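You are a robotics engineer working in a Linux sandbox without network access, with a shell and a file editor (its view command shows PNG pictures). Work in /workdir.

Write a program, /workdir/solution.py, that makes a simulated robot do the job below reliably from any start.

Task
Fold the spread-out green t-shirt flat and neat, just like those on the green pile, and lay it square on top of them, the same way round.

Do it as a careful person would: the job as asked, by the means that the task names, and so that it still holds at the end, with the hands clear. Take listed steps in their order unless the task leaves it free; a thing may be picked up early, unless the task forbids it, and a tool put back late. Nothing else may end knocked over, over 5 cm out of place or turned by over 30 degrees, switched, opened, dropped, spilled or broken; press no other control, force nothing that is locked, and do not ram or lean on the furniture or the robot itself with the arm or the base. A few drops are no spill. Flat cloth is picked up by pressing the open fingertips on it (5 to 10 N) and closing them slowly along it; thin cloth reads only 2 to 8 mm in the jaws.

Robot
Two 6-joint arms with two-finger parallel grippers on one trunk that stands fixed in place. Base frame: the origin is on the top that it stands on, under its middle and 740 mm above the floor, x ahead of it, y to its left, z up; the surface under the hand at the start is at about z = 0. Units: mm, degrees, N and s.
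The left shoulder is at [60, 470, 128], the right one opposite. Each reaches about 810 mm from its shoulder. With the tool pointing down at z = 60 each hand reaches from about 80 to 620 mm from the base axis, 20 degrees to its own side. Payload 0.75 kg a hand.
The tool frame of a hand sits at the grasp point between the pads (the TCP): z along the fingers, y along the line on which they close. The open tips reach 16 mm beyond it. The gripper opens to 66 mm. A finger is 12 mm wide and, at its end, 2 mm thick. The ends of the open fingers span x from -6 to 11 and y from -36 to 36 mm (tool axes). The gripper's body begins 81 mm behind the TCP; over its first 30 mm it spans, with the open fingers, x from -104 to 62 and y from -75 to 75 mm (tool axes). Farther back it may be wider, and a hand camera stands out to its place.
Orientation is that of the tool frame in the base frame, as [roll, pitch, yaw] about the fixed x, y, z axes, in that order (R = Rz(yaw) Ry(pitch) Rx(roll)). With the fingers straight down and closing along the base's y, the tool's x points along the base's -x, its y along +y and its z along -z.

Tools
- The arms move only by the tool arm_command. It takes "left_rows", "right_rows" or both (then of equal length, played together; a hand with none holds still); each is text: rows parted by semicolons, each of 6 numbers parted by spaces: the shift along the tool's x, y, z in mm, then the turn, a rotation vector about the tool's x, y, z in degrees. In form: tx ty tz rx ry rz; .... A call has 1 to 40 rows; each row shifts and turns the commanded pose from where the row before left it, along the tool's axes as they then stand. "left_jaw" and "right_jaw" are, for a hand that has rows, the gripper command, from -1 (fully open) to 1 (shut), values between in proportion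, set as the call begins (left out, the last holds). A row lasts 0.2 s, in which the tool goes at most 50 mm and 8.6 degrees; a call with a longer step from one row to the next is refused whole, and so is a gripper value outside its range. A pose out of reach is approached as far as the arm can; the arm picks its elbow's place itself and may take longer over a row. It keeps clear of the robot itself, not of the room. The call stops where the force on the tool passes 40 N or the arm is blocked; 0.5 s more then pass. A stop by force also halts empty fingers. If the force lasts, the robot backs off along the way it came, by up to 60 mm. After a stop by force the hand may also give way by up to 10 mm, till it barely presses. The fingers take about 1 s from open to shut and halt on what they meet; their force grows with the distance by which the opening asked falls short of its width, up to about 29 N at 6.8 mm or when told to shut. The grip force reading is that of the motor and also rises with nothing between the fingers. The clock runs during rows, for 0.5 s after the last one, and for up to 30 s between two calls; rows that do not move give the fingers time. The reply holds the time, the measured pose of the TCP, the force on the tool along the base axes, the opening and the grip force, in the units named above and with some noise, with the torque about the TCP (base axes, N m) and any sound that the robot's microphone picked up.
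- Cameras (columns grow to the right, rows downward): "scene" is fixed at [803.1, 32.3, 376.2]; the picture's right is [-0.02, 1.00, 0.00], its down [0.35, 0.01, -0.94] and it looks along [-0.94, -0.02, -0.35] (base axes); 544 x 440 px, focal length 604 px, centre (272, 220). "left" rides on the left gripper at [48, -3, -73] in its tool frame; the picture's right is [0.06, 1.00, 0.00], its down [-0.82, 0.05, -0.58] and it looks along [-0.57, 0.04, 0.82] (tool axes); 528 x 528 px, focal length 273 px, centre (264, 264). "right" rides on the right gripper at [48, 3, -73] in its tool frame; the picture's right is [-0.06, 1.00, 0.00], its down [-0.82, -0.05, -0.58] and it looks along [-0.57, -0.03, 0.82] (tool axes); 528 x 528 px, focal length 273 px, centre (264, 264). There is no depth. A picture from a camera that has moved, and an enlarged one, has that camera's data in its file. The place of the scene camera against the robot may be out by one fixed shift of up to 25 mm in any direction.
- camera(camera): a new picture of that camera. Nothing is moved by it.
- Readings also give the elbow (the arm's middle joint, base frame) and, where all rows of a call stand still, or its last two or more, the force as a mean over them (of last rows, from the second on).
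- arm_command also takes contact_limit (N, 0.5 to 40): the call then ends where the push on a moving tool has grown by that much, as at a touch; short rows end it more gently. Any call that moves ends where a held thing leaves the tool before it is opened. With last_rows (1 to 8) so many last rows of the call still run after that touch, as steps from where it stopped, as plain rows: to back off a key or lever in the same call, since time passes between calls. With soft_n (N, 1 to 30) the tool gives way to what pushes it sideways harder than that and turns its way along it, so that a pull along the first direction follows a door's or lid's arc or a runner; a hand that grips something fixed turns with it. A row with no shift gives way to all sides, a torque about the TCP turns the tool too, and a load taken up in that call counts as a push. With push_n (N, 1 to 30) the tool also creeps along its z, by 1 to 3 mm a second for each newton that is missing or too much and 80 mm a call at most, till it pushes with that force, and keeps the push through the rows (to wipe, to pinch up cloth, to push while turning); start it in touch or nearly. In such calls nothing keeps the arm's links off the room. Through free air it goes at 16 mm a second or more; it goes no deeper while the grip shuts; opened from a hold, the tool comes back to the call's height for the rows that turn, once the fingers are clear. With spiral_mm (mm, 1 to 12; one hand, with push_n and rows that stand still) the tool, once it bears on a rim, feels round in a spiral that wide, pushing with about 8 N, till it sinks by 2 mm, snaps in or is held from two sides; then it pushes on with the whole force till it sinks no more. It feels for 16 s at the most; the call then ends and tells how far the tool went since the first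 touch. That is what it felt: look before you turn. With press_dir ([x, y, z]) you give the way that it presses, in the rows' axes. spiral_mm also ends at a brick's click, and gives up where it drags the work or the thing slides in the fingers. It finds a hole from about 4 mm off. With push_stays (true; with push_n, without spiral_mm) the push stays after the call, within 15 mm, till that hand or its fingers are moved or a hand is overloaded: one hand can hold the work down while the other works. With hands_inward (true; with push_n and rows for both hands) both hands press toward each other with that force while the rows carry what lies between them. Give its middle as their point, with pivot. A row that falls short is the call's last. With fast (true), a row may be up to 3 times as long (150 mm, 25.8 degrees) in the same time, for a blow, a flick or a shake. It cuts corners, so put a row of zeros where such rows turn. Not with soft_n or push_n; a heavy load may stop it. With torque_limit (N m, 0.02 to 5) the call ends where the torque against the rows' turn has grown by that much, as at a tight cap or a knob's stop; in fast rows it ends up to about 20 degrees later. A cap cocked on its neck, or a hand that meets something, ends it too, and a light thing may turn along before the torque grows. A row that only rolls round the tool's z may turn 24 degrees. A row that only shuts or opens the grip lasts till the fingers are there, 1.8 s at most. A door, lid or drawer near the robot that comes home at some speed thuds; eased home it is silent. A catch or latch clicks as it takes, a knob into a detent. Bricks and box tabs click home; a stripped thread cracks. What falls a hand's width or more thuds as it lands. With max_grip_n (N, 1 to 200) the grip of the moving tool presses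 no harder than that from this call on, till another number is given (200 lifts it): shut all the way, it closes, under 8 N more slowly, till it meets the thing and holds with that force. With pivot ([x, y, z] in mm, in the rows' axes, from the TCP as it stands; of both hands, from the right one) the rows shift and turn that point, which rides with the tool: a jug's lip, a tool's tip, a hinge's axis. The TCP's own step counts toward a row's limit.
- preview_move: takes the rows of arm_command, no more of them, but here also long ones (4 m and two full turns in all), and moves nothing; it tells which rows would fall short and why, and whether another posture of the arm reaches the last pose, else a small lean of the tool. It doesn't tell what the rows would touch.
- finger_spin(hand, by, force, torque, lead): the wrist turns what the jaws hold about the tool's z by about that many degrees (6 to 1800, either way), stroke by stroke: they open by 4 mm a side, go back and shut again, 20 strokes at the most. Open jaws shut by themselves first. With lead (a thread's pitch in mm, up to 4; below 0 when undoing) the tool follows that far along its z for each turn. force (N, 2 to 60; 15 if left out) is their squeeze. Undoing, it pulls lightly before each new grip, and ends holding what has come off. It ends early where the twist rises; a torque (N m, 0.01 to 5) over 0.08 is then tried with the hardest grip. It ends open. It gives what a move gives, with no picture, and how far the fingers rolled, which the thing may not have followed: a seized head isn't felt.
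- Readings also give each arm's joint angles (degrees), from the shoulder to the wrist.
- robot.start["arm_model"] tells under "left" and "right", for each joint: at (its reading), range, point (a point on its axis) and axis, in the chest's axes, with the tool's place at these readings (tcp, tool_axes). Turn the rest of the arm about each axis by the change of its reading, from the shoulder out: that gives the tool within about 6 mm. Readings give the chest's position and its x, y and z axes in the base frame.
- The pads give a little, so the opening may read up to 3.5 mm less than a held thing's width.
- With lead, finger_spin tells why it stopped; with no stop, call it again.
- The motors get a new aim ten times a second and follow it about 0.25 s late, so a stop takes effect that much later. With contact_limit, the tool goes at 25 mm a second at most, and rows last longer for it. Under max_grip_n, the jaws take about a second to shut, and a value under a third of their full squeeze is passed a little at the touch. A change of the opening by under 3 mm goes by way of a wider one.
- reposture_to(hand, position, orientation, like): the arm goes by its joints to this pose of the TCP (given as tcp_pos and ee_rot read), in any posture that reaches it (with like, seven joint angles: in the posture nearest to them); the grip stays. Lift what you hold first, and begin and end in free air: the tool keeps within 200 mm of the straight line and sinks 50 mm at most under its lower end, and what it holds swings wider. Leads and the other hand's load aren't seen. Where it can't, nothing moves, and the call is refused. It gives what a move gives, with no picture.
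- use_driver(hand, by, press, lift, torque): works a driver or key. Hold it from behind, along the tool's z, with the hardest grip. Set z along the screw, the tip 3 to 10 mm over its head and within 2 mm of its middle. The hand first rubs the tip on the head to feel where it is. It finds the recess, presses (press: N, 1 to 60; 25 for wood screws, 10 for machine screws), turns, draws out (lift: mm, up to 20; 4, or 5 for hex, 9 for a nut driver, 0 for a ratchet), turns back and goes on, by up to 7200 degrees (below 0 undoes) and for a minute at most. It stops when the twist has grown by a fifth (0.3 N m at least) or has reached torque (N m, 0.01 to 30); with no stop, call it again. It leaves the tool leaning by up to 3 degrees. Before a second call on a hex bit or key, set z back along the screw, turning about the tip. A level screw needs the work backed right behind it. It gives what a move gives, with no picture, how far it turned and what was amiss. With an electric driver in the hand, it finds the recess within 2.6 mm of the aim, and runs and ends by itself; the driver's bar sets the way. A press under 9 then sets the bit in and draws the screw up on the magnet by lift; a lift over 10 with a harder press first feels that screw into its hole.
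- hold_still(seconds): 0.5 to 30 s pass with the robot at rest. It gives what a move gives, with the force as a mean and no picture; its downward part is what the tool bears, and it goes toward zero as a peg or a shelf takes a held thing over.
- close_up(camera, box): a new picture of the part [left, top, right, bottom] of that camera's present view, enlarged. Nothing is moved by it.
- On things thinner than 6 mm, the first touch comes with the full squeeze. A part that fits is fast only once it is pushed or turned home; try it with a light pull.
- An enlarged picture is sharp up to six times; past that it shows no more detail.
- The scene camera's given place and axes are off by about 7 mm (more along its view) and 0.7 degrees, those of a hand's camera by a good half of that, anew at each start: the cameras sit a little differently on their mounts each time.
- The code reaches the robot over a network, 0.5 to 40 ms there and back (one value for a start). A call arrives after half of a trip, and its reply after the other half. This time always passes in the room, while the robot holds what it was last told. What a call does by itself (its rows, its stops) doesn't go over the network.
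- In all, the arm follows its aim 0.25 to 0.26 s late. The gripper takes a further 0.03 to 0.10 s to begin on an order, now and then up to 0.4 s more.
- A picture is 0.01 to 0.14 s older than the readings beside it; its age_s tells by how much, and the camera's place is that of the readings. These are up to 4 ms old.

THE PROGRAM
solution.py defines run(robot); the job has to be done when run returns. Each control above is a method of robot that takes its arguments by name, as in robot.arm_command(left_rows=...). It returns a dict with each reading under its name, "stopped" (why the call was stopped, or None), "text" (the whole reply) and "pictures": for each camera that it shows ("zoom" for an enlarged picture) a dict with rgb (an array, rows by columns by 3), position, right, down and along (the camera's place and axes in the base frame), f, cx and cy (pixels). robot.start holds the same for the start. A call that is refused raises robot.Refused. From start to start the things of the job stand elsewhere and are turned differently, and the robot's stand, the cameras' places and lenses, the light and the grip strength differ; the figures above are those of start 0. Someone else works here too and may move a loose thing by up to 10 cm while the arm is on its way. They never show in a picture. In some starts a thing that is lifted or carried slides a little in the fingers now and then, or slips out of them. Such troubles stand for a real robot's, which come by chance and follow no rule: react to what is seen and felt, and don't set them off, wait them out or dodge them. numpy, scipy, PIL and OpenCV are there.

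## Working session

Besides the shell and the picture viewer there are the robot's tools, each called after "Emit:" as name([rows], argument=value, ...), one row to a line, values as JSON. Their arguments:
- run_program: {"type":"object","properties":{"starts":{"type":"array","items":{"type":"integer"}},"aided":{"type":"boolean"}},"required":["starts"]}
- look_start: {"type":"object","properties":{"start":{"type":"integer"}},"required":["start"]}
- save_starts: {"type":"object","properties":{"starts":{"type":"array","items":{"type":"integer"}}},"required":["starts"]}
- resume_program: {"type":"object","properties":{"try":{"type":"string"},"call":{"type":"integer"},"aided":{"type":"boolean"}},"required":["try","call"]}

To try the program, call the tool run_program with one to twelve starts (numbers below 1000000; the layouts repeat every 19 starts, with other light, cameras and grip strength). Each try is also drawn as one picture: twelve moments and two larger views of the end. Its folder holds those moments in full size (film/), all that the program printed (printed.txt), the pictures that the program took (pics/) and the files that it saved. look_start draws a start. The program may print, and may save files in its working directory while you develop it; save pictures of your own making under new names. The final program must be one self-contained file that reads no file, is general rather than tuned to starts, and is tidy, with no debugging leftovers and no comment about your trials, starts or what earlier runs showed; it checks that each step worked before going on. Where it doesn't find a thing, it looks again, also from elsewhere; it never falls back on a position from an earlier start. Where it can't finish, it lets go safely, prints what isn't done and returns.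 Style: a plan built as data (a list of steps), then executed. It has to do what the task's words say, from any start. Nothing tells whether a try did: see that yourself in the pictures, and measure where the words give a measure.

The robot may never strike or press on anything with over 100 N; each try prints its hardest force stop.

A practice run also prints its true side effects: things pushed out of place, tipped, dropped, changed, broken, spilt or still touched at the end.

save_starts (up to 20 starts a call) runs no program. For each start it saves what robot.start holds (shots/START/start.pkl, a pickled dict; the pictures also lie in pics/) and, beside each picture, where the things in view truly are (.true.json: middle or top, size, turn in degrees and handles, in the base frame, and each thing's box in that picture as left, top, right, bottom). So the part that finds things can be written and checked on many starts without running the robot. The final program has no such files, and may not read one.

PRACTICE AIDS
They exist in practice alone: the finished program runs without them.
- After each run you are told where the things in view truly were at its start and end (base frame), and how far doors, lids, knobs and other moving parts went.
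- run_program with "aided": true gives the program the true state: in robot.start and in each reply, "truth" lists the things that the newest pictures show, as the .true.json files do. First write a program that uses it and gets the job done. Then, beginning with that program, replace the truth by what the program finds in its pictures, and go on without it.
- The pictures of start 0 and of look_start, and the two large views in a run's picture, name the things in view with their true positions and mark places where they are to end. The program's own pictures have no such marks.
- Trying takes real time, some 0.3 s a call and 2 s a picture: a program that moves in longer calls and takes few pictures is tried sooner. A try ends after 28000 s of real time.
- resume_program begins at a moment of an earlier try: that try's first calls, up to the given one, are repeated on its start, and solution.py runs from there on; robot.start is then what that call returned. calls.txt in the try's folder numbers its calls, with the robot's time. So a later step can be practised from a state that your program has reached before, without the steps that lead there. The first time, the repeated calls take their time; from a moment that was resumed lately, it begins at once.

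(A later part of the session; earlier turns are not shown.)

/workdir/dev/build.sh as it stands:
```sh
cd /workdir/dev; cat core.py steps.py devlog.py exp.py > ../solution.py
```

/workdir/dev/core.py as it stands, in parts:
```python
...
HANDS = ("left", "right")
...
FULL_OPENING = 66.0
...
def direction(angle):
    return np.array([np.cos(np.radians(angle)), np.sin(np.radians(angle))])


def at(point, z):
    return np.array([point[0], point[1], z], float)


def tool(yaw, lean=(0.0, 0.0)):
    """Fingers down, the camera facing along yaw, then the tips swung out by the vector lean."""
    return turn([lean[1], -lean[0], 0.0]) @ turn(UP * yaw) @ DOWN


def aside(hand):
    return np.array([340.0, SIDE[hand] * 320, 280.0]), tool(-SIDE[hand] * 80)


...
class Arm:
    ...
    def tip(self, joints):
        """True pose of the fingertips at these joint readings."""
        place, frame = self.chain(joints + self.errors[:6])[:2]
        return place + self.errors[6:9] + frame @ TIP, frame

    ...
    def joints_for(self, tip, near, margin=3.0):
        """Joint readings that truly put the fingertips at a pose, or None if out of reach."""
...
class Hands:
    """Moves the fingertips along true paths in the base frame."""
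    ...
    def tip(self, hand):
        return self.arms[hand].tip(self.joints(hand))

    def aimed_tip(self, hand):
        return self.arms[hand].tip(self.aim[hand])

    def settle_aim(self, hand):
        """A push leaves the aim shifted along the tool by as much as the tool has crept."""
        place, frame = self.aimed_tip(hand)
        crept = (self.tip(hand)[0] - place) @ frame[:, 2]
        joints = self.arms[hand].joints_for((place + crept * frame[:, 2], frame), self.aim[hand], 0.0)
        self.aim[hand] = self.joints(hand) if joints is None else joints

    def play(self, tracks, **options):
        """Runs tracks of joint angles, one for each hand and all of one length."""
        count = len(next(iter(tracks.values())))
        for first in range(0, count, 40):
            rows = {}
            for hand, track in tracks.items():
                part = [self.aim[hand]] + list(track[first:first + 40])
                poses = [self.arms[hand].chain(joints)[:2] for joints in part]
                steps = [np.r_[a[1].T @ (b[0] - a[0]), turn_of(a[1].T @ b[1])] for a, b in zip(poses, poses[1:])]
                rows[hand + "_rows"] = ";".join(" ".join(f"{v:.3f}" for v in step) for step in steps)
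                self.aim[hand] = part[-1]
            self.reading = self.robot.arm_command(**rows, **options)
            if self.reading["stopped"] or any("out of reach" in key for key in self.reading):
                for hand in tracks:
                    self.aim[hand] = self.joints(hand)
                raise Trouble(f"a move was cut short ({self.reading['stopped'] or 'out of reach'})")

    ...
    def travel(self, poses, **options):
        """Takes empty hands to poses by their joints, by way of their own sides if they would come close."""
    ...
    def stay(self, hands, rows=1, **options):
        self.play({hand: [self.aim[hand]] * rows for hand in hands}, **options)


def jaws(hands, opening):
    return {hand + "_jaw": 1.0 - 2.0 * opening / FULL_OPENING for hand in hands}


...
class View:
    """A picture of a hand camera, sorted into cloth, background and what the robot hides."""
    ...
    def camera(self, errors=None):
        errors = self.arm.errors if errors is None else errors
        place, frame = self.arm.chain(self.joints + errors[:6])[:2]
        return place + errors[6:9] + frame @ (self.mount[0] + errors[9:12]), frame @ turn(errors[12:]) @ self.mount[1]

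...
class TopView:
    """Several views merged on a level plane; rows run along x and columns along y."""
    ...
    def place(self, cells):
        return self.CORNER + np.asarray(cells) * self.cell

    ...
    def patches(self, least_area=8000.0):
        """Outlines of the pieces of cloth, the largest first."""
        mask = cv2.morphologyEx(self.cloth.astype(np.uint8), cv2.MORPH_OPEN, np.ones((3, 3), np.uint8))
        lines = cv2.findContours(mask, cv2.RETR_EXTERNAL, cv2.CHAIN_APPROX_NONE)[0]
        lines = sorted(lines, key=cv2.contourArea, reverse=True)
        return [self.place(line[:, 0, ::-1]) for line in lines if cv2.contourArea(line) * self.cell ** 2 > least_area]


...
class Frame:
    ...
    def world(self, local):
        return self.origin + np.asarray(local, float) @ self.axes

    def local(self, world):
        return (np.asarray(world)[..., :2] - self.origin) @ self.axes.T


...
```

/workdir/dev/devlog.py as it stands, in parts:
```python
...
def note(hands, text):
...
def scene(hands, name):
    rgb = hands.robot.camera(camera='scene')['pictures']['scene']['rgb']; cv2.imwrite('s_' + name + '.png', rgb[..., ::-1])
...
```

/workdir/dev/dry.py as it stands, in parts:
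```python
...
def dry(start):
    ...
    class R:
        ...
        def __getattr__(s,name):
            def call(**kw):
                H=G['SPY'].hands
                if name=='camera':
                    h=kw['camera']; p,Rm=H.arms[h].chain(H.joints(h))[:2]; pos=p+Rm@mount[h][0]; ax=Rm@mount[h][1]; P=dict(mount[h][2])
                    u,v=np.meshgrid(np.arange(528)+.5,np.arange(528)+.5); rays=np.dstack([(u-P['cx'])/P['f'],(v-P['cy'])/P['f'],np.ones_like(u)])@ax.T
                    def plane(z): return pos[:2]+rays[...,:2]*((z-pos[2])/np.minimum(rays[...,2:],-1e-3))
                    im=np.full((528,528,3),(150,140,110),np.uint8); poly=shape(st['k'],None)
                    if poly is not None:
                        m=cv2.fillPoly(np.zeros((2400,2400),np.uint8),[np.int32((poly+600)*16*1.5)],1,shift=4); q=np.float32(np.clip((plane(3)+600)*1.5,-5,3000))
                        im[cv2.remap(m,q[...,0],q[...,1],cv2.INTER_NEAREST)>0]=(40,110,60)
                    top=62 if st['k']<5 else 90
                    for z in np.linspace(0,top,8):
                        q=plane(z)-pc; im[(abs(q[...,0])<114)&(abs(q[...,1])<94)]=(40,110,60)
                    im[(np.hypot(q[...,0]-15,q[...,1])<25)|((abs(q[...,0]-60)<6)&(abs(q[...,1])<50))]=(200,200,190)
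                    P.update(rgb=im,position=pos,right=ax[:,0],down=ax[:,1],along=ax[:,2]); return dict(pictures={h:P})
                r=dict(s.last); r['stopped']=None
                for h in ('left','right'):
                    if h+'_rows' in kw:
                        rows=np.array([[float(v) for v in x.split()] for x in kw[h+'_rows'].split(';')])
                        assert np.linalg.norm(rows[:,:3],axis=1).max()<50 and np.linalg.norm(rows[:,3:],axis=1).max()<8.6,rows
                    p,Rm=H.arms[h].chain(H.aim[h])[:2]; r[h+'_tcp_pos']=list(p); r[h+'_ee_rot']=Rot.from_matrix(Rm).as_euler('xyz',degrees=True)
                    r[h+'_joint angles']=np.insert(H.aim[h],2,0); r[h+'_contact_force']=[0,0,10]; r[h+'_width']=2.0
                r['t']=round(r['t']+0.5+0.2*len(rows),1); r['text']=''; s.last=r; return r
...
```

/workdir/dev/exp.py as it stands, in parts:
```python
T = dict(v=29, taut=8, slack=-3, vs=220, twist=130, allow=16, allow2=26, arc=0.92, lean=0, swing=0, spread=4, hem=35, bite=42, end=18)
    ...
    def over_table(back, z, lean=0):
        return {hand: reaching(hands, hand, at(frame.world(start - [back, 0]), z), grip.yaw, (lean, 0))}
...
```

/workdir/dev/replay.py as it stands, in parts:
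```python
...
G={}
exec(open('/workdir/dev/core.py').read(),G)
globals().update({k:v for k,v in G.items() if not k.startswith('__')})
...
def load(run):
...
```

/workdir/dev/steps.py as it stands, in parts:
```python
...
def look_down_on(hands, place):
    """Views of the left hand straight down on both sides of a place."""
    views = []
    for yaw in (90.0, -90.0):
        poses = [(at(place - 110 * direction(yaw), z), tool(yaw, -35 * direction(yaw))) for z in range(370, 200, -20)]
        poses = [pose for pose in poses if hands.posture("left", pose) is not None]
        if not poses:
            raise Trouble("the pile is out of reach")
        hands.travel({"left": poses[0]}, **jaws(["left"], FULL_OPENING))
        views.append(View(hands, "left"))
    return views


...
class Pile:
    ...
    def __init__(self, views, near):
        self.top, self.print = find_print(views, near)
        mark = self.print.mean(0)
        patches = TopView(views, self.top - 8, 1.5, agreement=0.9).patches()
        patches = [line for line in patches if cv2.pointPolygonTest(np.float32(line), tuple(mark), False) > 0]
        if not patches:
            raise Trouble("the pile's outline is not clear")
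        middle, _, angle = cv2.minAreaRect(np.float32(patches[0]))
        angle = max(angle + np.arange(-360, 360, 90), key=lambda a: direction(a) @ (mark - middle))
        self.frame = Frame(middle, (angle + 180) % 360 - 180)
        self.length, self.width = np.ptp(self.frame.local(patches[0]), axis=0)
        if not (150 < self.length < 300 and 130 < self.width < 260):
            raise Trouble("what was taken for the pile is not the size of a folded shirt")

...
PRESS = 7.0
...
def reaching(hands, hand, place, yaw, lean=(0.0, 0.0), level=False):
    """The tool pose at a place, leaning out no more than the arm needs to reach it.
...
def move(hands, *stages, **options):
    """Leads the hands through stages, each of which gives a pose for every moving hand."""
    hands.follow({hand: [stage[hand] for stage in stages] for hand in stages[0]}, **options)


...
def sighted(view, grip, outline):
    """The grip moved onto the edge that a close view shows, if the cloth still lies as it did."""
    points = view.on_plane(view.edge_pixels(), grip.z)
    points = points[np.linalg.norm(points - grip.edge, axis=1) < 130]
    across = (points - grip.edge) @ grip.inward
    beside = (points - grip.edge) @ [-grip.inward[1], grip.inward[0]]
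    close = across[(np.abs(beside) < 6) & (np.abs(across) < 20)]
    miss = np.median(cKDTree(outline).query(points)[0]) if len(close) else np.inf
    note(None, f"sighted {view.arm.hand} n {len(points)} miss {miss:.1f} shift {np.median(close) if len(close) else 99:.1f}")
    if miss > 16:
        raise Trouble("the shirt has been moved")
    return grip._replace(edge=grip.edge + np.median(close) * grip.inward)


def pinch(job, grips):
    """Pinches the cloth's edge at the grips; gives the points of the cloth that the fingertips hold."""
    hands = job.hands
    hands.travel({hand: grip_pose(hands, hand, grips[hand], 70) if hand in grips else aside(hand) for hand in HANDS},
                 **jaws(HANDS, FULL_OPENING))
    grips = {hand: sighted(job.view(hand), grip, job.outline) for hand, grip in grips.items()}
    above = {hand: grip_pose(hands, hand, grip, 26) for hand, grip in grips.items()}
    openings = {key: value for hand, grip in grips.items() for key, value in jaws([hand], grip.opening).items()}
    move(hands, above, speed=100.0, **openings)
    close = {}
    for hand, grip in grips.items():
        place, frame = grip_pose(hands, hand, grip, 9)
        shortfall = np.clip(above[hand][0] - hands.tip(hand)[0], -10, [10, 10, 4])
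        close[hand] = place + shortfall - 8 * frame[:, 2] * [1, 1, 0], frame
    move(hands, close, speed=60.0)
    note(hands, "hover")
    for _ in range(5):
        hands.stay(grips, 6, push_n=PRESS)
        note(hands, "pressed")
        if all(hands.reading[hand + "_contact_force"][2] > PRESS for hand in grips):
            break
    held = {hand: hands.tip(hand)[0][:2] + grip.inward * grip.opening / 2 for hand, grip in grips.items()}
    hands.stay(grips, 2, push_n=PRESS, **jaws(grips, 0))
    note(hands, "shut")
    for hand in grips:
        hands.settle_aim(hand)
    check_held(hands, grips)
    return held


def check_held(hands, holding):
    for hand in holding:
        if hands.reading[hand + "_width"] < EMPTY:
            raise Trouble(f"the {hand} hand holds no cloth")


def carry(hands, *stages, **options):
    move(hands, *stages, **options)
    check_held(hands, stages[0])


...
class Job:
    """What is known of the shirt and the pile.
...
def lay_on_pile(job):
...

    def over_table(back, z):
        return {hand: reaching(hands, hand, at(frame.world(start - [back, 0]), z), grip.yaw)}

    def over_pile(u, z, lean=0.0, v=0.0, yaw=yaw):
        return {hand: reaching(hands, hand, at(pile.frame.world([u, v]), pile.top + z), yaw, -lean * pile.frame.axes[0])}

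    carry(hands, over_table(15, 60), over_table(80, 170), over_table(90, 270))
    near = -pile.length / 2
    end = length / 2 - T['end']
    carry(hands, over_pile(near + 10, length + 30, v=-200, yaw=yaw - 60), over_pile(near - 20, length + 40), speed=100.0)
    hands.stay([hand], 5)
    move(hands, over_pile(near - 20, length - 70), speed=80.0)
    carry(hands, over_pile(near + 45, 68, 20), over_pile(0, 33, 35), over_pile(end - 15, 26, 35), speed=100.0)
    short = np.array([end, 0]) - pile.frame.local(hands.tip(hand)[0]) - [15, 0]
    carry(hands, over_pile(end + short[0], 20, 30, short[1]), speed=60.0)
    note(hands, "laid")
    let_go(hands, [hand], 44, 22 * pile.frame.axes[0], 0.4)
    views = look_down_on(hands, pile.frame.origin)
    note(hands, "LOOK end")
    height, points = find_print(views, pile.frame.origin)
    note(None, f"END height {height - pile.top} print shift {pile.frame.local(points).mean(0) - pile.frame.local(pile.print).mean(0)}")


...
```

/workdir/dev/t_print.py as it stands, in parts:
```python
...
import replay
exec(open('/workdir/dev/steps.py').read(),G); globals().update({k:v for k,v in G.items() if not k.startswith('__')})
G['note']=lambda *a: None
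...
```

View /workdir/pics/t.png

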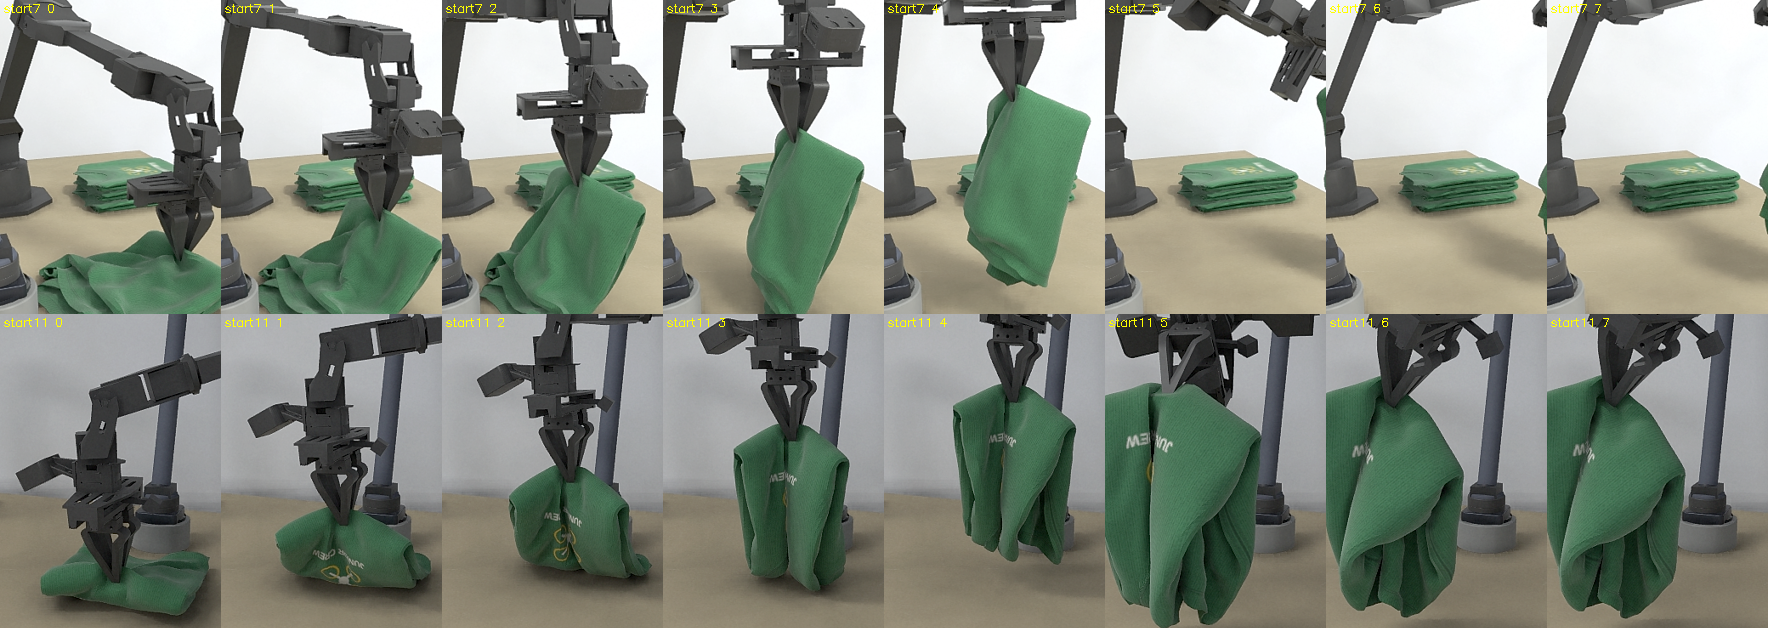

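```bash
cd /workdir; grep -h slid runs/013_start*/notes.txt | grep '2[0-9][0-9],' | cut -c1-90 | sed 's/, / /g'; python3 - <<'EOF'
p='dev/steps.py'; s=open(p).read()
s=s.replace('''    """Views of the left hand straight down on both sides of a place."""
    views = []
''','''    """Views of the left hand: one at a slant, then straight down on both sides of a place."""
    hands.travel({"left": (at(place - [0, 215], 190), tool(90)), "right": aside("right")}, **jaws(HANDS, FULL_OPENING))
    views = [View(hands, "left")]
''')
s=s.replace("patches = TopView(views, self.top - 8, 1.5, agreement=0.9).patches()","patches = TopView(views[1:], self.top - 8, 1.5, agreement=0.9).patches()")
s=s.replace("if miss > 16:","if miss > 25:")
a=s.index("    def over_table(back, z):"); b=s.index("    near = -pile.length / 2")
s=s[:a]+'''    def over_table(back, z, lean=0.0):
        return {hand: reaching(hands, hand, at(frame.world(start - [back, 0]), z), grip.yaw, (lean, 0))}

    def over_pile(u, z, lean=0.0, v=0.0, yaw=yaw):
        return {hand: reaching(hands, hand, at(pile.frame.world([u, v]), pile.top + z), yaw, -lean * direction(yaw - 90))}

    k = T['roll']
    carry(hands, over_table(-15, 25), over_table(-150, 30), speed=100.0)
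    carry(hands, over_table(-135, 60, 0.3 * k), over_table(-90, 90, 0.7 * k), over_table(T['over'] - 150, 115, k), speed=T['speed'])
    scene(hands, '0')
    carry(hands, over_table(T['over'] - 130, 190, k), over_table(T['over'] - 150, 275, k), speed=T['speed'])
    scene(hands, '1')
'''+s[b:]
a=s.index("    carry(hands, over_pile(near + 10"); b=s.index('    note(hands, "laid")')
s=s[:a]+'''    k = T['hang']
    carry(hands, over_pile(near + 10, length + 30, k, v=-200, yaw=yaw - 60), over_pile(near - 20, length + 40, k), speed=100.0)
    hands.stay([hand], 5)
    move(hands, over_pile(near - 20, length - 70, k), speed=80.0)
    carry(hands, over_pile(near + 45, 72, max(k, 20)), over_pile(0, 38, 35), over_pile(end - 15, 30, 35), speed=100.0)
    short = np.array([end, 0]) - pile.frame.local(hands.tip(hand)[0]) - [15, 0]
    carry(hands, over_pile(end + short[0], 24, 30, short[1]), speed=60.0)
'''+s[b:]
open(p,'w').write(s)
open('dev/exp.py','w').write('''T = dict(v=29, taut=8, slack=-3, vs=228, twist=130, allow=16, allow2=38, arc=0.92, lean=32, swing=35, spread=4, hem=42, bite=42, end=18, roll=30, over=150, hang=0, speed=120.0)
def variant(start):
    k = ORDER.index(start % 19) if start % 19 in ORDER else 0
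    return dict(roll=[10, 40][k % 2], hang=[0, 30][k // 2 % 2], over=[110, 150, 150][k // 4], bite=[42, 42, 32][k // 4], v=[29, 34][k // 3 % 2])
ORDER = [0, 1, 2, 3, 4, 5, 7, 8, 9, 10, 11, 12]
''')
p='dev/dry.py'; s=open(p).read()
s=s.replace("                    h=kw['camera']; p,Rm","                    if kw['camera']=='scene': return S\n                    h=kw['camera']; p,Rm")
open(p,'w').write(s)
EOF
sh dev/build.sh; (python3 dev/dry.py 0 1 2 3 4 5 > /tmp/a.txt & python3 dev/dry.py 7 8 9 10 11 12 > /tmp/b.txt; wait); cat /tmp/a.txt /tmp/b.txt | cut -c1-130
```

```text
[62] slid [-3.8 16.1] -0.1 edges [[75 78 78 79 82 86 88 88] [123 236 231 161 1
[62] slid [-9.6 8. ] 0.8 edges [[65 64 64 69 74 78 81 84] [130 229 229 163 165
[61] slid [-1.3 1.6] 1.1 edges [[86 88 88 91 91 91 91 86] [130 226 224 157 158
[61] slid [-6.4 10.1] 0.4 edges [[73 83 86 90 92 94 95 94] [140 242 226 159 15
[61] slid [0.5 3.3] 0.7 edges [[90 99 97 100 101 101 97 94] [135 244 233 166 1
[61] slid [-5.4 5.7] 0.4 edges [[79 91 91 95 98 100 101 100] [142 230 221 161 
[61] slid [-5.8 12.4] 0.3 edges [[75 80 82 86 88 93 92 92] [133 242 227 159 16
[62] slid [-2.4 14.5] -0.3 edges [[75 76 78 80 81 84 88 94] [123 237 234 163 1
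[61] slid [-6. 9.6] 0.0 edges [[68 71 75 81 86 92 93 78] [133 220 230 162 163,
[61] slid [-2.5 14.3] -0.5 edges [[75 81 83 86 90 93 98 98] [132 238 231 162 1
[61] slid [0.4 15.6] -0.8 edges [[78 82 79 83 88 94 99 99] [133 241 227 161 16
0 /tmp/tmp0016kdpe_start0 [131] END height 28.0 print shift [-0.2 -0.1]
1 /tmp/tmpis1e_nb7_start1 [131] END height 28.0 print shift [0. -0.]
TROUBLE lay the shirt on the pile the left hand cannot reach [267.  79. 296.]
2 /tmp/tmpnz5e21ts_start2 [118] TROUBLE the left hand cannot reach [267. 79. 296.] t=157.5 real=8 | l [319.8 -2. 275. ] aim [319.8
TROUBLE lay the shirt on the pile the left hand cannot reach [264. 165. 298.]
3 /tmp/tmpa9ivr0t__start3 [117] TROUBLE the left hand cannot reach [264. 165. 298.] t=156.4 real=8 | l [319.5 2.5 275. ] aim [319.
4 /tmp/tmpcq7sll3v_start4 [130] END height 28.0 print shift [-0. 0.]
5 /tmp/tmp5o5743qi_start5 [130] END height 28.0 print shift [0.6 0. ]
TROUBLE lay the shirt on the pile the left hand cannot reach [246. 104. 296.]
7 /tmp/tmp2x1e3xd3_start7 [118] TROUBLE the left hand cannot reach [246. 104. 296.] t=157.9 real=9 | l [279. -2. 275.] aim [279. -
TROUBLE lay the shirt on the pile the left hand cannot reach [273.  83. 291.]
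8 /tmp/tmphwihtwzp_start8 [118] TROUBLE the left hand cannot reach [273. 83. 291.] t=157.7 real=8 | l [279.3 -2. 275. ] aim [279.3
9 /tmp/tmpx5xioxmr_start9 [131] END height 28.0 print shift [0.2 -0.1]
10 /tmp/tmpit_z5szu_start10 [130] END height 28.0 print shift [0.1 0.1]
TROUBLE lay the shirt on the pile the left hand cannot reach [277. 104. 296.]
11 /tmp/tmp2alto9sw_start11 [117] TROUBLE the left hand cannot reach [277. 104. 296.] t=155.6 real=8 | l [289.6 -2. 275. ] aim [28
TROUBLE lay the shirt on the pile the left hand cannot reach [280.  83. 292.]
12 /tmp/tmpo7brc33n_start12 [117] TROUBLE the left hand cannot reach [280. 83. 292.] t=155.8 real=8 | l [290.1 -2. 275. ] aim [290
```

```bash
cd /workdir; python3 - <<'EOF'
p='dev/steps.py'; s=open(p).read()
s=s.replace("over_pile(near + 10, length + 30, k, v=-200","over_pile(near + 10, length + 30, 0, v=-200")
a=s.index("    for _ in range(5):\n        hands.stay(grips, 6"); b=s.index("def check_held")
s=s[:a]+'''    held = {}
    for hand, grip in grips.items():
        press = dict(push_n=PRESS, press_dir=[float(-z) for z in hands.tip(hand)[1][2]])
        for _ in range(5):
            hands.stay([hand], 6, **press)
            note(hands, "pressed")
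            if hands.reading[hand + "_contact_force"][2] > PRESS:
                break
        held[hand] = hands.tip(hand)[0][:2] + grip.inward * grip.opening / 2
        hands.stay([hand], 2, **press, **jaws([hand], 0))
        note(hands, "shut")
        hands.settle_aim(hand)
    check_held(hands, grips)
    return held


'''+s[b:]
open(p,'w').write(s)
p='dev/core.py'; s=open(p).read()
a=s.index("    def settle_aim"); b=s.index("    def play(")
s=s[:a]+'''    def settle_aim(self, hand):
        """A push leaves the aim as far down as the tool has crept."""
        place, frame = self.aimed_tip(hand)
        joints = self.arms[hand].joints_for((at(place, self.tip(hand)[0][2]), frame), self.aim[hand], 0.0)
        self.aim[hand] = self.joints(hand) if joints is None else joints

'''+s[b:]
open(p,'w').write(s)
EOF
cp dev/exp.py /tmp/exp_keep.py; cat >> dev/exp.py <<'EOF'
RESUME = ('013', 'face down')
PLAN = PLAN[:3]
def variant(start): return {}
EOF
sh dev/build.sh; grep -h "face down" runs/013_start0/notes.txt | cut -c1-30; git -C /workdir status 2>/dev/null | head -1
```

```text
[42] face down [57.3 1.7] 0.2 
```

```bash
cd /workdir; cp /tmp/exp_keep.py dev/exp.py; cat > dev/devlog.py <<'EOF'


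import os, re, time, pickle, traceback
np.set_printoptions(linewidth=200, suppress=True, precision=1)
START = int(os.getcwd().split('start')[-1].split('_')[0]) if 'start' in os.getcwd() else -1
SPY = None
def freeze(o):
    if type(o).__name__ in ('Frame', 'Pile'): return ('OBJ', type(o).__name__, {k: freeze(v) for k, v in vars(o).items()})
    return o
def thaw(o):
    if isinstance(o, tuple) and len(o) == 3 and isinstance(o[0], str) and o[0] == 'OBJ':
        x = object.__new__(globals()[o[1]]); vars(x).update({k: thaw(v) for k, v in o[2].items()}); return x
    return o
class Spy:
    def __init__(s, robot):
        s.r = robot; s.start = robot.start; s.Refused = robot.Refused; s.log = []; s.hands = None; s.n = 0; s.t0 = time.time(); s.states = {}; s.state = None
        if robot.start.get('t', 0) > 0:
            L = pickle.load(open(f'/workdir/runs/{RESUME[0]}_start{START}/log.pkl', 'rb')); s.start = L['start']; s.state = L['states'][RESUME[1]]
            s.n = s.state['n']; s.log = L['log'][:s.n]
    def __getattr__(s, name):
        def call(**kw):
            r = getattr(s.r, name)(**kw); s.n += 1
            s.log.append((name, kw, dict(r), {h: q.copy() for h, q in s.hands.aim.items()} if s.hands else None))
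            return r
        return call
    def save(s, **extra):
        pickle.dump(dict(start=dict(s.start), log=s.log, states=s.states, **extra), open('log.pkl', 'wb'))
def note(hands, text):
    line = f"[{SPY.n}] {text} "
    if hands:
        r = hands.reading; line += f"t={r['t']}"
        for h in HANDS:
            if hands.tip(h)[0][2] < 250 or 'up' in text: line += f" | {h[0]} {hands.tip(h)[0]} aim {hands.aimed_tip(h)[0]} Fz {r[h+'_contact_force'][2]} w {r[h+'_width']}"
    if 'LOOK' in text:
        for t in SPY.log[-1][2].get('truth') or []:
            if 'own_corners' in t: line += f" TRUE top {t['top_z']} mid {t['centre']} neck {t['neck']} own {t['own_corners']} corners {t['corners']}".replace('.0', '')
    with open('notes.txt', 'a') as f: f.write(' '.join(line.split()).replace('[ ', '[') + ' \n')
def scene(hands, name):
    rgb = hands.robot.camera(camera='scene')['pictures']['scene']['rgb']; cv2.imwrite('s_' + name + '.png', rgb[..., ::-1])
def shot(hands, name, hand='right'):
    rgb = hands.robot.camera(camera=hand)['pictures'][hand]['rgb']; cv2.imwrite('s_' + name + '.png', rgb[..., ::-1])
def run(robot):
    global SPY
    SPY = Spy(robot); hands = SPY.hands = Hands(SPY); job = Job(hands); first = 0
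    T.update(variant(START)); note(None, f'T {variant(START)}')
    if SPY.state:
        s = SPY.state; first = RESUME[1]; hands.aim = s['aim']; hands.reading = s['reading']; vars(job).update({k: thaw(v) for k, v in s['job'].items()})
        for h in HANDS: hands.arms[h].errors = s['errors'][h]
    try:
        for k, (name, step) in list(enumerate(PLAN))[first:]:
            SPY.states[k] = dict(n=SPY.n, aim=dict(hands.aim), reading=dict(hands.reading), errors={h: hands.arms[h].errors for h in HANDS},
                                 job={k: freeze(v) for k, v in vars(job).items() if k != 'hands'})
            note(None, f'STEP {k}'); step(job)
    except Trouble as e: print('TROUBLE', name, e); note(hands, f'TROUBLE {e}')
    except Exception: print(traceback.format_exc()[-400:])
    finally: SPY.save(errors={h: hands.arms[h].errors for h in HANDS})
EOF
sed -i 's/allow2=38/allow2=28/' dev/exp.py; sh dev/build.sh; (python3 dev/dry.py 2 3 7 > /tmp/a.txt & python3 dev/dry.py 8 11 12 > /tmp/b.txt; wait); cat /tmp/a.txt /tmp/b.txt | cut -c1-130
```

```text
TROUBLE lay the shirt on the pile the left hand cannot reach [198. 288. 323.]
2 /tmp/tmpakkeyx0m_start2 [126] TROUBLE the left hand cannot reach [198. 288. 323.] t=167.9
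TROUBLE lay the shirt on the pile the left hand cannot reach [203. 401. 322.]
3 /tmp/tmpexhhe962_start3 [125] TROUBLE the left hand cannot reach [203. 401. 322.] t=166.8
TROUBLE lay the shirt on the pile the left hand cannot reach [199. 320. 323.]
7 /tmp/tmpdx1ha3cw_start7 [126] TROUBLE the left hand cannot reach [199. 320. 323.] t=168.3
TROUBLE lay the shirt on the pile the left hand cannot reach [249. 321. 321.]
8 /tmp/tmp6op18o96_start8 [126] TROUBLE the left hand cannot reach [249. 321. 321.] t=168.1
TROUBLE lay the shirt on the pile the left hand cannot reach [249. 320. 322.]
11 /tmp/tmpb40w5ls7_start11 [125] TROUBLE the left hand cannot reach [249. 320. 322.] t=166.0
TROUBLE lay the shirt on the pile the left hand cannot reach [250. 319. 323.]
12 /tmp/tmpty7x7zkq_start12 [125] TROUBLE the left hand cannot reach [250. 319. 323.] t=166.2
```

```bash
cd /workdir; sed -i 's/hang=\[0, 30\]\[k \/\/ 2 % 2\]/speed=[110.0, 230.0][k \/\/ 2 % 2]/' dev/exp.py; sh dev/build.sh; (python3 dev/dry.py 2 3 7 > /tmp/a.txt & python3 dev/dry.py 8 11 12 > /tmp/b.txt; wait); cat /tmp/a.txt /tmp/b.txt | cut -c1-130
```

```text
2 /tmp/tmp43_yiwsq_start2 [139] END height 28.0 print shift [0. 0.]
3 /tmp/tmpyhffo2wl_start3 [138] END height 27.0 print shift [0.7 0.1]
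7 /tmp/tmpuuqkgvo5_start7 [139] END height 28.0 print shift [-0.7 -0.2]
8 /tmp/tmpmqb8fvx3_start8 [139] END height 28.0 print shift [-0.1 0.1]
11 /tmp/tmprgcxqc6i_start11 [138] END height 28.0 print shift [0.3 0.1]
12 /tmp/tmpohkvp6kq_start12 [138] END height 27.0 print shift [0.1 0.1]
```

Emit:
run_program(starts=[0,1,2,3,4,5,7,8,9,10,11,12], aided=true)

```text
start 0: the program ran to its end; ended at 212 s after 139 calls; force stops 0; side effects: none; picture: runs/018_start0/film.png
truly, at the start (base frame, mm): green t-shirt middle [319.0, 12.0, 2.0], its own corners (two of the hem, then the upper outer ends) [[81.0, 170.0, 2.0], [94.0, -163.0, 2.0], [443.0, -235.0, 3.0], [424.0, 269.0, 3.0]], the middle of its top edge [522.0, 20.0, 2.0], 100% lying open; folded green t-shirt middle [374.0, 409.0, 52.0], turned 90.0 degrees; folded green t-shirt middle [368.0, 415.0, 31.0], turned 91.0 degrees; folded green t-shirt middle [365.0, 411.0, 10.0], turned 89.0 degrees
truly, at the end (base frame, mm): green t-shirt middle [377.0, 412.0, 84.0], its own corners (two of the hem, then the upper outer ends) [[313.0, 393.0, 65.0], [340.0, 446.0, 67.0], [316.0, 358.0, 71.0], [329.0, 426.0, 77.0]], the middle of its top edge [298.0, 391.0, 75.0], 22% lying open; folded green t-shirt middle [374.0, 409.0, 52.0], turned 90.0 degrees; folded green t-shirt middle [368.0, 415.0, 31.0], turned 91.0 degrees; folded green t-shirt middle [365.0, 411.0, 10.0], turned 89.0 degrees

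start 1: the program ran to its end; ended at 221 s after 139 calls; force stops 0; side effects: none; picture: runs/018_start1/film.png
truly, at the start (base frame, mm): green t-shirt middle [282.0, 20.0, 2.0], its own corners (two of the hem, then the upper outer ends) [[21.0, 135.0, 2.0], [90.0, -190.0, 2.0], [446.0, -203.0, 3.0], [342.0, 291.0, 3.0]], the middle of its top edge [481.0, 62.0, 2.0], 100% lying open; folded green t-shirt middle [374.0, 459.0, 52.0], turned 90.0 degrees; folded green t-shirt middle [368.0, 465.0, 31.0], turned 91.0 degrees; folded green t-shirt middle [365.0, 461.0, 10.0], turned 89.0 degrees
truly, at the end (base frame, mm): green t-shirt middle [391.0, 466.0, 78.0], its own corners (two of the hem, then the upper outer ends) [[275.0, 400.0, 64.0], [283.0, 552.0, 42.0], [394.0, 420.0, 85.0], [389.0, 507.0, 72.0]], the middle of its top edge [316.0, 472.0, 70.0], 28% lying open; folded green t-shirt middle [374.0, 459.0, 52.0], turned 90.0 degrees; folded green t-shirt middle [368.0, 465.0, 31.0], turned 91.0 degrees; folded green t-shirt middle [365.0, 461.0, 10.0], turned 89.0 degrees

start 2: the program ran to its end; ended at 220 s after 139 calls; force stops 0; side effects: none; picture: runs/018_start2/film.png
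truly, at the start (base frame, mm): green t-shirt middle [284.0, -69.0, 2.0], its own corners (two of the hem, then the upper outer ends) [[53.0, 99.0, 2.0], [52.0, -234.0, 2.0], [397.0, -322.0, 3.0], [400.0, 183.0, 3.0]], the middle of its top edge [487.0, -70.0, 2.0], 100% lying open; folded green t-shirt middle [324.0, 359.0, 52.0], turned 90.0 degrees; folded green t-shirt middle [318.0, 365.0, 31.0], turned 91.0 degrees; folded green t-shirt middle [315.0, 361.0, 10.0], turned 89.0 degrees
truly, at the end (base frame, mm): green t-shirt middle [319.0, 360.0, 85.0], its own corners (two of the hem, then the upper outer ends) [[275.0, 326.0, 84.0], [281.0, 396.0, 70.0], [255.0, 326.0, 65.0], [257.0, 394.0, 74.0]], the middle of its top edge [233.0, 334.0, 68.0], 23% lying open; folded green t-shirt middle [324.0, 359.0, 52.0], turned 90.0 degrees; folded green t-shirt middle [318.0, 365.0, 31.0], turned 91.0 degrees; folded green t-shirt middle [315.0, 361.0, 10.0], turned 89.0 degrees

start 3: the program ran to its end; ended at 214 s after 140 calls; force stops 0; side effects: none; picture: runs/018_start3/film.png
truly, at the start (base frame, mm): green t-shirt middle [264.0, 73.0, 2.0], its own corners (two of the hem, then the upper outer ends) [[13.0, 209.0, 2.0], [56.0, -122.0, 2.0], [410.0, -163.0, 3.0], [346.0, 338.0, 3.0]], the middle of its top edge [465.0, 98.0, 2.0], 100% lying open; folded green t-shirt middle [324.0, 509.0, 52.0], turned 90.0 degrees; folded green t-shirt middle [318.0, 515.0, 31.0], turned 91.0 degrees; folded green t-shirt middle [315.0, 511.0, 10.0], turned 89.0 degrees
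truly, at the end (base frame, mm): green t-shirt middle [354.0, 512.0, 81.0], its own corners (two of the hem, then the upper outer ends) [[249.0, 448.0, 69.0], [277.0, 556.0, 67.0], [348.0, 466.0, 90.0], [349.0, 542.0, 85.0]], the middle of its top edge [252.0, 499.0, 64.0], 24% lying open; folded green t-shirt middle [325.0, 509.0, 52.0], turned 90.0 degrees; folded green t-shirt middle [318.0, 515.0, 31.0], turned 91.0 degrees; folded green t-shirt middle [315.0, 511.0, 10.0], turned 89.0 degrees

start 4: the program ran to its end; ended at 222 s after 138 calls; force stops 0; side effects: none; picture: runs/018_start4/film.png
truly, at the start (base frame, mm): green t-shirt middle [320.0, 83.0, 2.0], its own corners (two of the hem, then the upper outer ends) [[71.0, 221.0, 2.0], [110.0, -110.0, 2.0], [464.0, -154.0, 3.0], [404.0, 347.0, 3.0]], the middle of its top edge [522.0, 107.0, 2.0], 100% lying open; folded green t-shirt middle [374.0, 509.0, 52.0], turned 90.0 degrees; folded green t-shirt middle [368.0, 515.0, 31.0], turned 91.0 degrees; folded green t-shirt middle [365.0, 511.0, 10.0], turned 89.0 degrees
truly, at the end (base frame, mm): green t-shirt middle [396.0, 512.0, 82.0], its own corners (two of the hem, then the upper outer ends) [[314.0, 438.0, 64.0], [285.0, 583.0, 72.0], [408.0, 508.0, 76.0], [391.0, 553.0, 97.0]], the middle of its top edge [311.0, 500.0, 72.0], 26% lying open; folded green t-shirt middle [374.0, 509.0, 52.0], turned 90.0 degrees; folded green t-shirt middle [368.0, 515.0, 31.0], turned 91.0 degrees; folded green t-shirt middle [365.0, 511.0, 10.0], turned 89.0 degrees

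start 5: the program ran to its end; ended at 188 s after 126 calls; force stops 0; side effects: ct tee is still touched; picture: runs/018_start5/film.png
truly, at the start (base frame, mm): green t-shirt middle [316.0, -49.0, 2.0], its own corners (two of the hem, then the upper outer ends) [[90.0, 124.0, 2.0], [79.0, -208.0, 2.0], [423.0, -305.0, 3.0], [439.0, 199.0, 3.0]], the middle of its top edge [519.0, -56.0, 2.0], 100% lying open; folded green t-shirt middle [374.0, 359.0, 52.0], turned 90.0 degrees; folded green t-shirt middle [368.0, 365.0, 31.0], turned 91.0 degrees; folded green t-shirt middle [365.0, 361.0, 10.0], turned 89.0 degrees
truly, at the end (base frame, mm): green t-shirt middle [279.0, 8.0, 172.0], its own corners (two of the hem, then the upper outer ends) [[283.0, 60.0, 68.0], [261.0, -36.0, 70.0], [287.0, 40.0, 170.0], [285.0, -26.0, 144.0]], the middle of its top edge [247.0, 9.0, 73.0], 11% lying open; folded green t-shirt middle [374.0, 359.0, 52.0], turned 90.0 degrees; folded green t-shirt middle [368.0, 365.0, 31.0], turned 91.0 degrees
TROUBLE lay the shirt on the pile the left hand cannot reach [284.  95. 306.]

start 7: the program ran to its end; ended at 219 s after 139 calls; force stops 0; side effects: none; picture: runs/018_start7/film.png
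truly, at the start (base frame, mm): green t-shirt middle [297.0, -35.0, 2.0], its own corners (two of the hem, then the upper outer ends) [[64.0, 130.0, 2.0], [67.0, -203.0, 2.0], [414.0, -286.0, 3.0], [410.0, 218.0, 3.0]], the middle of its top edge [500.0, -33.0, 2.0], 100% lying open; folded green t-shirt middle [324.0, 409.0, 52.0], turned 90.0 degrees; folded green t-shirt middle [318.0, 415.0, 31.0], turned 91.0 degrees; folded green t-shirt middle [315.0, 411.0, 10.0], turned 89.0 degrees
truly, at the end (base frame, mm): green t-shirt middle [335.0, 414.0, 80.0], its own corners (two of the hem, then the upper outer ends) [[273.0, 369.0, 64.0], [253.0, 491.0, 68.0], [297.0, 389.0, 64.0], [284.0, 438.0, 78.0]], the middle of its top edge [245.0, 442.0, 68.0], 26% lying open; folded green t-shirt middle [324.0, 409.0, 52.0], turned 90.0 degrees; folded green t-shirt middle [318.0, 415.0, 31.0], turned 91.0 degrees; folded green t-shirt middle [315.0, 411.0, 10.0], turned 89.0 degrees

start 8: the program ran to its end; ended at 217 s after 139 calls; force stops 0; side effects: none; picture: runs/018_start8/film.png
truly, at the start (base frame, mm): green t-shirt middle [314.0, -54.0, 2.0], its own corners (two of the hem, then the upper outer ends) [[71.0, 96.0, 2.0], [95.0, -236.0, 2.0], [447.0, -297.0, 3.0], [411.0, 206.0, 3.0]], the middle of its top edge [516.0, -39.0, 2.0], 100% lying open; folded green t-shirt middle [374.0, 409.0, 52.0], turned 90.0 degrees; folded green t-shirt middle [368.0, 415.0, 31.0], turned 91.0 degrees; folded green t-shirt middle [365.0, 411.0, 10.0], turned 89.0 degrees
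truly, at the end (base frame, mm): green t-shirt middle [396.0, 409.0, 81.0], its own corners (two of the hem, then the upper outer ends) [[303.0, 371.0, 66.0], [318.0, 470.0, 72.0], [381.0, 365.0, 91.0], [387.0, 448.0, 87.0]], the middle of its top edge [300.0, 412.0, 64.0], 26% lying open; folded green t-shirt middle [374.0, 409.0, 52.0], turned 90.0 degrees; folded green t-shirt middle [368.0, 415.0, 31.0], turned 91.0 degrees; folded green t-shirt middle [365.0, 411.0, 10.0], turned 89.0 degrees

start 9: the program ran to its end; ended at 211 s after 139 calls; force stops 0; side effects: none; picture: runs/018_start9/film.png
truly, at the start (base frame, mm): green t-shirt middle [324.0, -100.0, 2.0], its own corners (two of the hem, then the upper outer ends) [[108.0, 87.0, 2.0], [79.0, -245.0, 2.0], [415.0, -361.0, 3.0], [459.0, 141.0, 3.0]], the middle of its top edge [526.0, -118.0, 2.0], 100% lying open; folded green t-shirt middle [374.0, 309.0, 52.0], turned 90.0 degrees; folded green t-shirt middle [368.0, 315.0, 31.0], turned 91.0 degrees; folded green t-shirt middle [365.0, 311.0, 10.0], turned 89.0 degrees
truly, at the end (base frame, mm): green t-shirt middle [365.0, 320.0, 81.0], its own corners (two of the hem, then the upper outer ends) [[326.0, 262.0, 79.0], [265.0, 404.0, 47.0], [316.0, 277.0, 85.0], [313.0, 364.0, 80.0]], the middle of its top edge [277.0, 333.0, 66.0], 26% lying open; folded green t-shirt middle [374.0, 309.0, 52.0], turned 90.0 degrees; folded green t-shirt middle [368.0, 315.0, 31.0], turned 91.0 degrees; folded green t-shirt middle [365.0, 311.0, 10.0], turned 89.0 degrees

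start 10: the program ran to its end; ended at 222 s after 139 calls; force stops 0; side effects: none; picture: runs/018_start10/film.png
truly, at the start (base frame, mm): green t-shirt middle [297.0, 20.0, 2.0], its own corners (two of the hem, then the upper outer ends) [[61.0, 180.0, 2.0], [71.0, -153.0, 2.0], [419.0, -229.0, 3.0], [404.0, 276.0, 3.0]], the middle of its top edge [500.0, 26.0, 2.0], 100% lying open; folded green t-shirt middle [374.0, 409.0, 52.0], turned 90.0 degrees; folded green t-shirt middle [368.0, 415.0, 31.0], turned 91.0 degrees; folded green t-shirt middle [365.0, 411.0, 10.0], turned 89.0 degrees
truly, at the end (base frame, mm): green t-shirt middle [383.0, 405.0, 83.0], its own corners (two of the hem, then the upper outer ends) [[330.0, 314.0, 66.0], [385.0, 451.0, 64.0], [362.0, 375.0, 66.0], [317.0, 434.0, 70.0]], the middle of its top edge [292.0, 400.0, 64.0], 24% lying open; folded green t-shirt middle [375.0, 409.0, 52.0], turned 90.0 degrees; folded green t-shirt middle [368.0, 415.0, 31.0], turned 91.0 degrees; folded green t-shirt middle [365.0, 411.0, 10.0], turned 89.0 degrees

start 11: the program ran to its end; ended at 215 s after 139 calls; force stops 0; side effects: none; picture: runs/018_start11/film.png
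truly, at the start (base frame, mm): green t-shirt middle [301.0, -2.0, 2.0], its own corners (two of the hem, then the upper outer ends) [[55.0, 141.0, 2.0], [87.0, -190.0, 2.0], [439.0, -243.0, 3.0], [391.0, 260.0, 3.0]], the middle of its top edge [503.0, 17.0, 2.0], 100% lying open; folded green t-shirt middle [374.0, 409.0, 52.0], turned 90.0 degrees; folded green t-shirt middle [368.0, 415.0, 31.0], turned 91.0 degrees; folded green t-shirt middle [365.0, 411.0, 10.0], turned 89.0 degrees
truly, at the end (base frame, mm): green t-shirt middle [364.0, 418.0, 83.0], its own corners (two of the hem, then the upper outer ends) [[288.0, 350.0, 64.0], [301.0, 478.0, 64.0], [284.0, 374.0, 63.0], [305.0, 458.0, 74.0]], the middle of its top edge [277.0, 405.0, 68.0], 24% lying open; folded green t-shirt middle [374.0, 409.0, 52.0], turned 90.0 degrees; folded green t-shirt middle [368.0, 415.0, 31.0], turned 91.0 degrees; folded green t-shirt middle [365.0, 411.0, 10.0], turned 89.0 degrees

start 12: the program ran to its end; ended at 210 s after 139 calls; force stops 0; side effects: none; picture: runs/018_start12/film.png
truly, at the start (base frame, mm): green t-shirt middle [290.0, -15.0, 2.0], its own corners (two of the hem, then the upper outer ends) [[74.0, 172.0, 2.0], [45.0, -160.0, 2.0], [382.0, -276.0, 3.0], [426.0, 227.0, 3.0]], the middle of its top edge [492.0, -32.0, 2.0], 100% lying open; folded green t-shirt middle [374.0, 409.0, 52.0], turned 90.0 degrees; folded green t-shirt middle [368.0, 415.0, 31.0], turned 91.0 degrees; folded green t-shirt middle [365.0, 411.0, 10.0], turned 89.0 degrees
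truly, at the end (base frame, mm): green t-shirt middle [367.0, 397.0, 83.0], its own corners (two of the hem, then the upper outer ends) [[259.0, 362.0, 61.0], [330.0, 412.0, 68.0], [359.0, 374.0, 73.0], [300.0, 394.0, 68.0]], the middle of its top edge [272.0, 388.0, 64.0], 24% lying open; folded green t-shirt middle [375.0, 409.0, 52.0], turned 90.0 degrees; folded green t-shirt middle [368.0, 415.0, 31.0], turned 91.0 degrees; folded green t-shirt middle [365.0, 411.0, 10.0], turned 89.0 degrees
```

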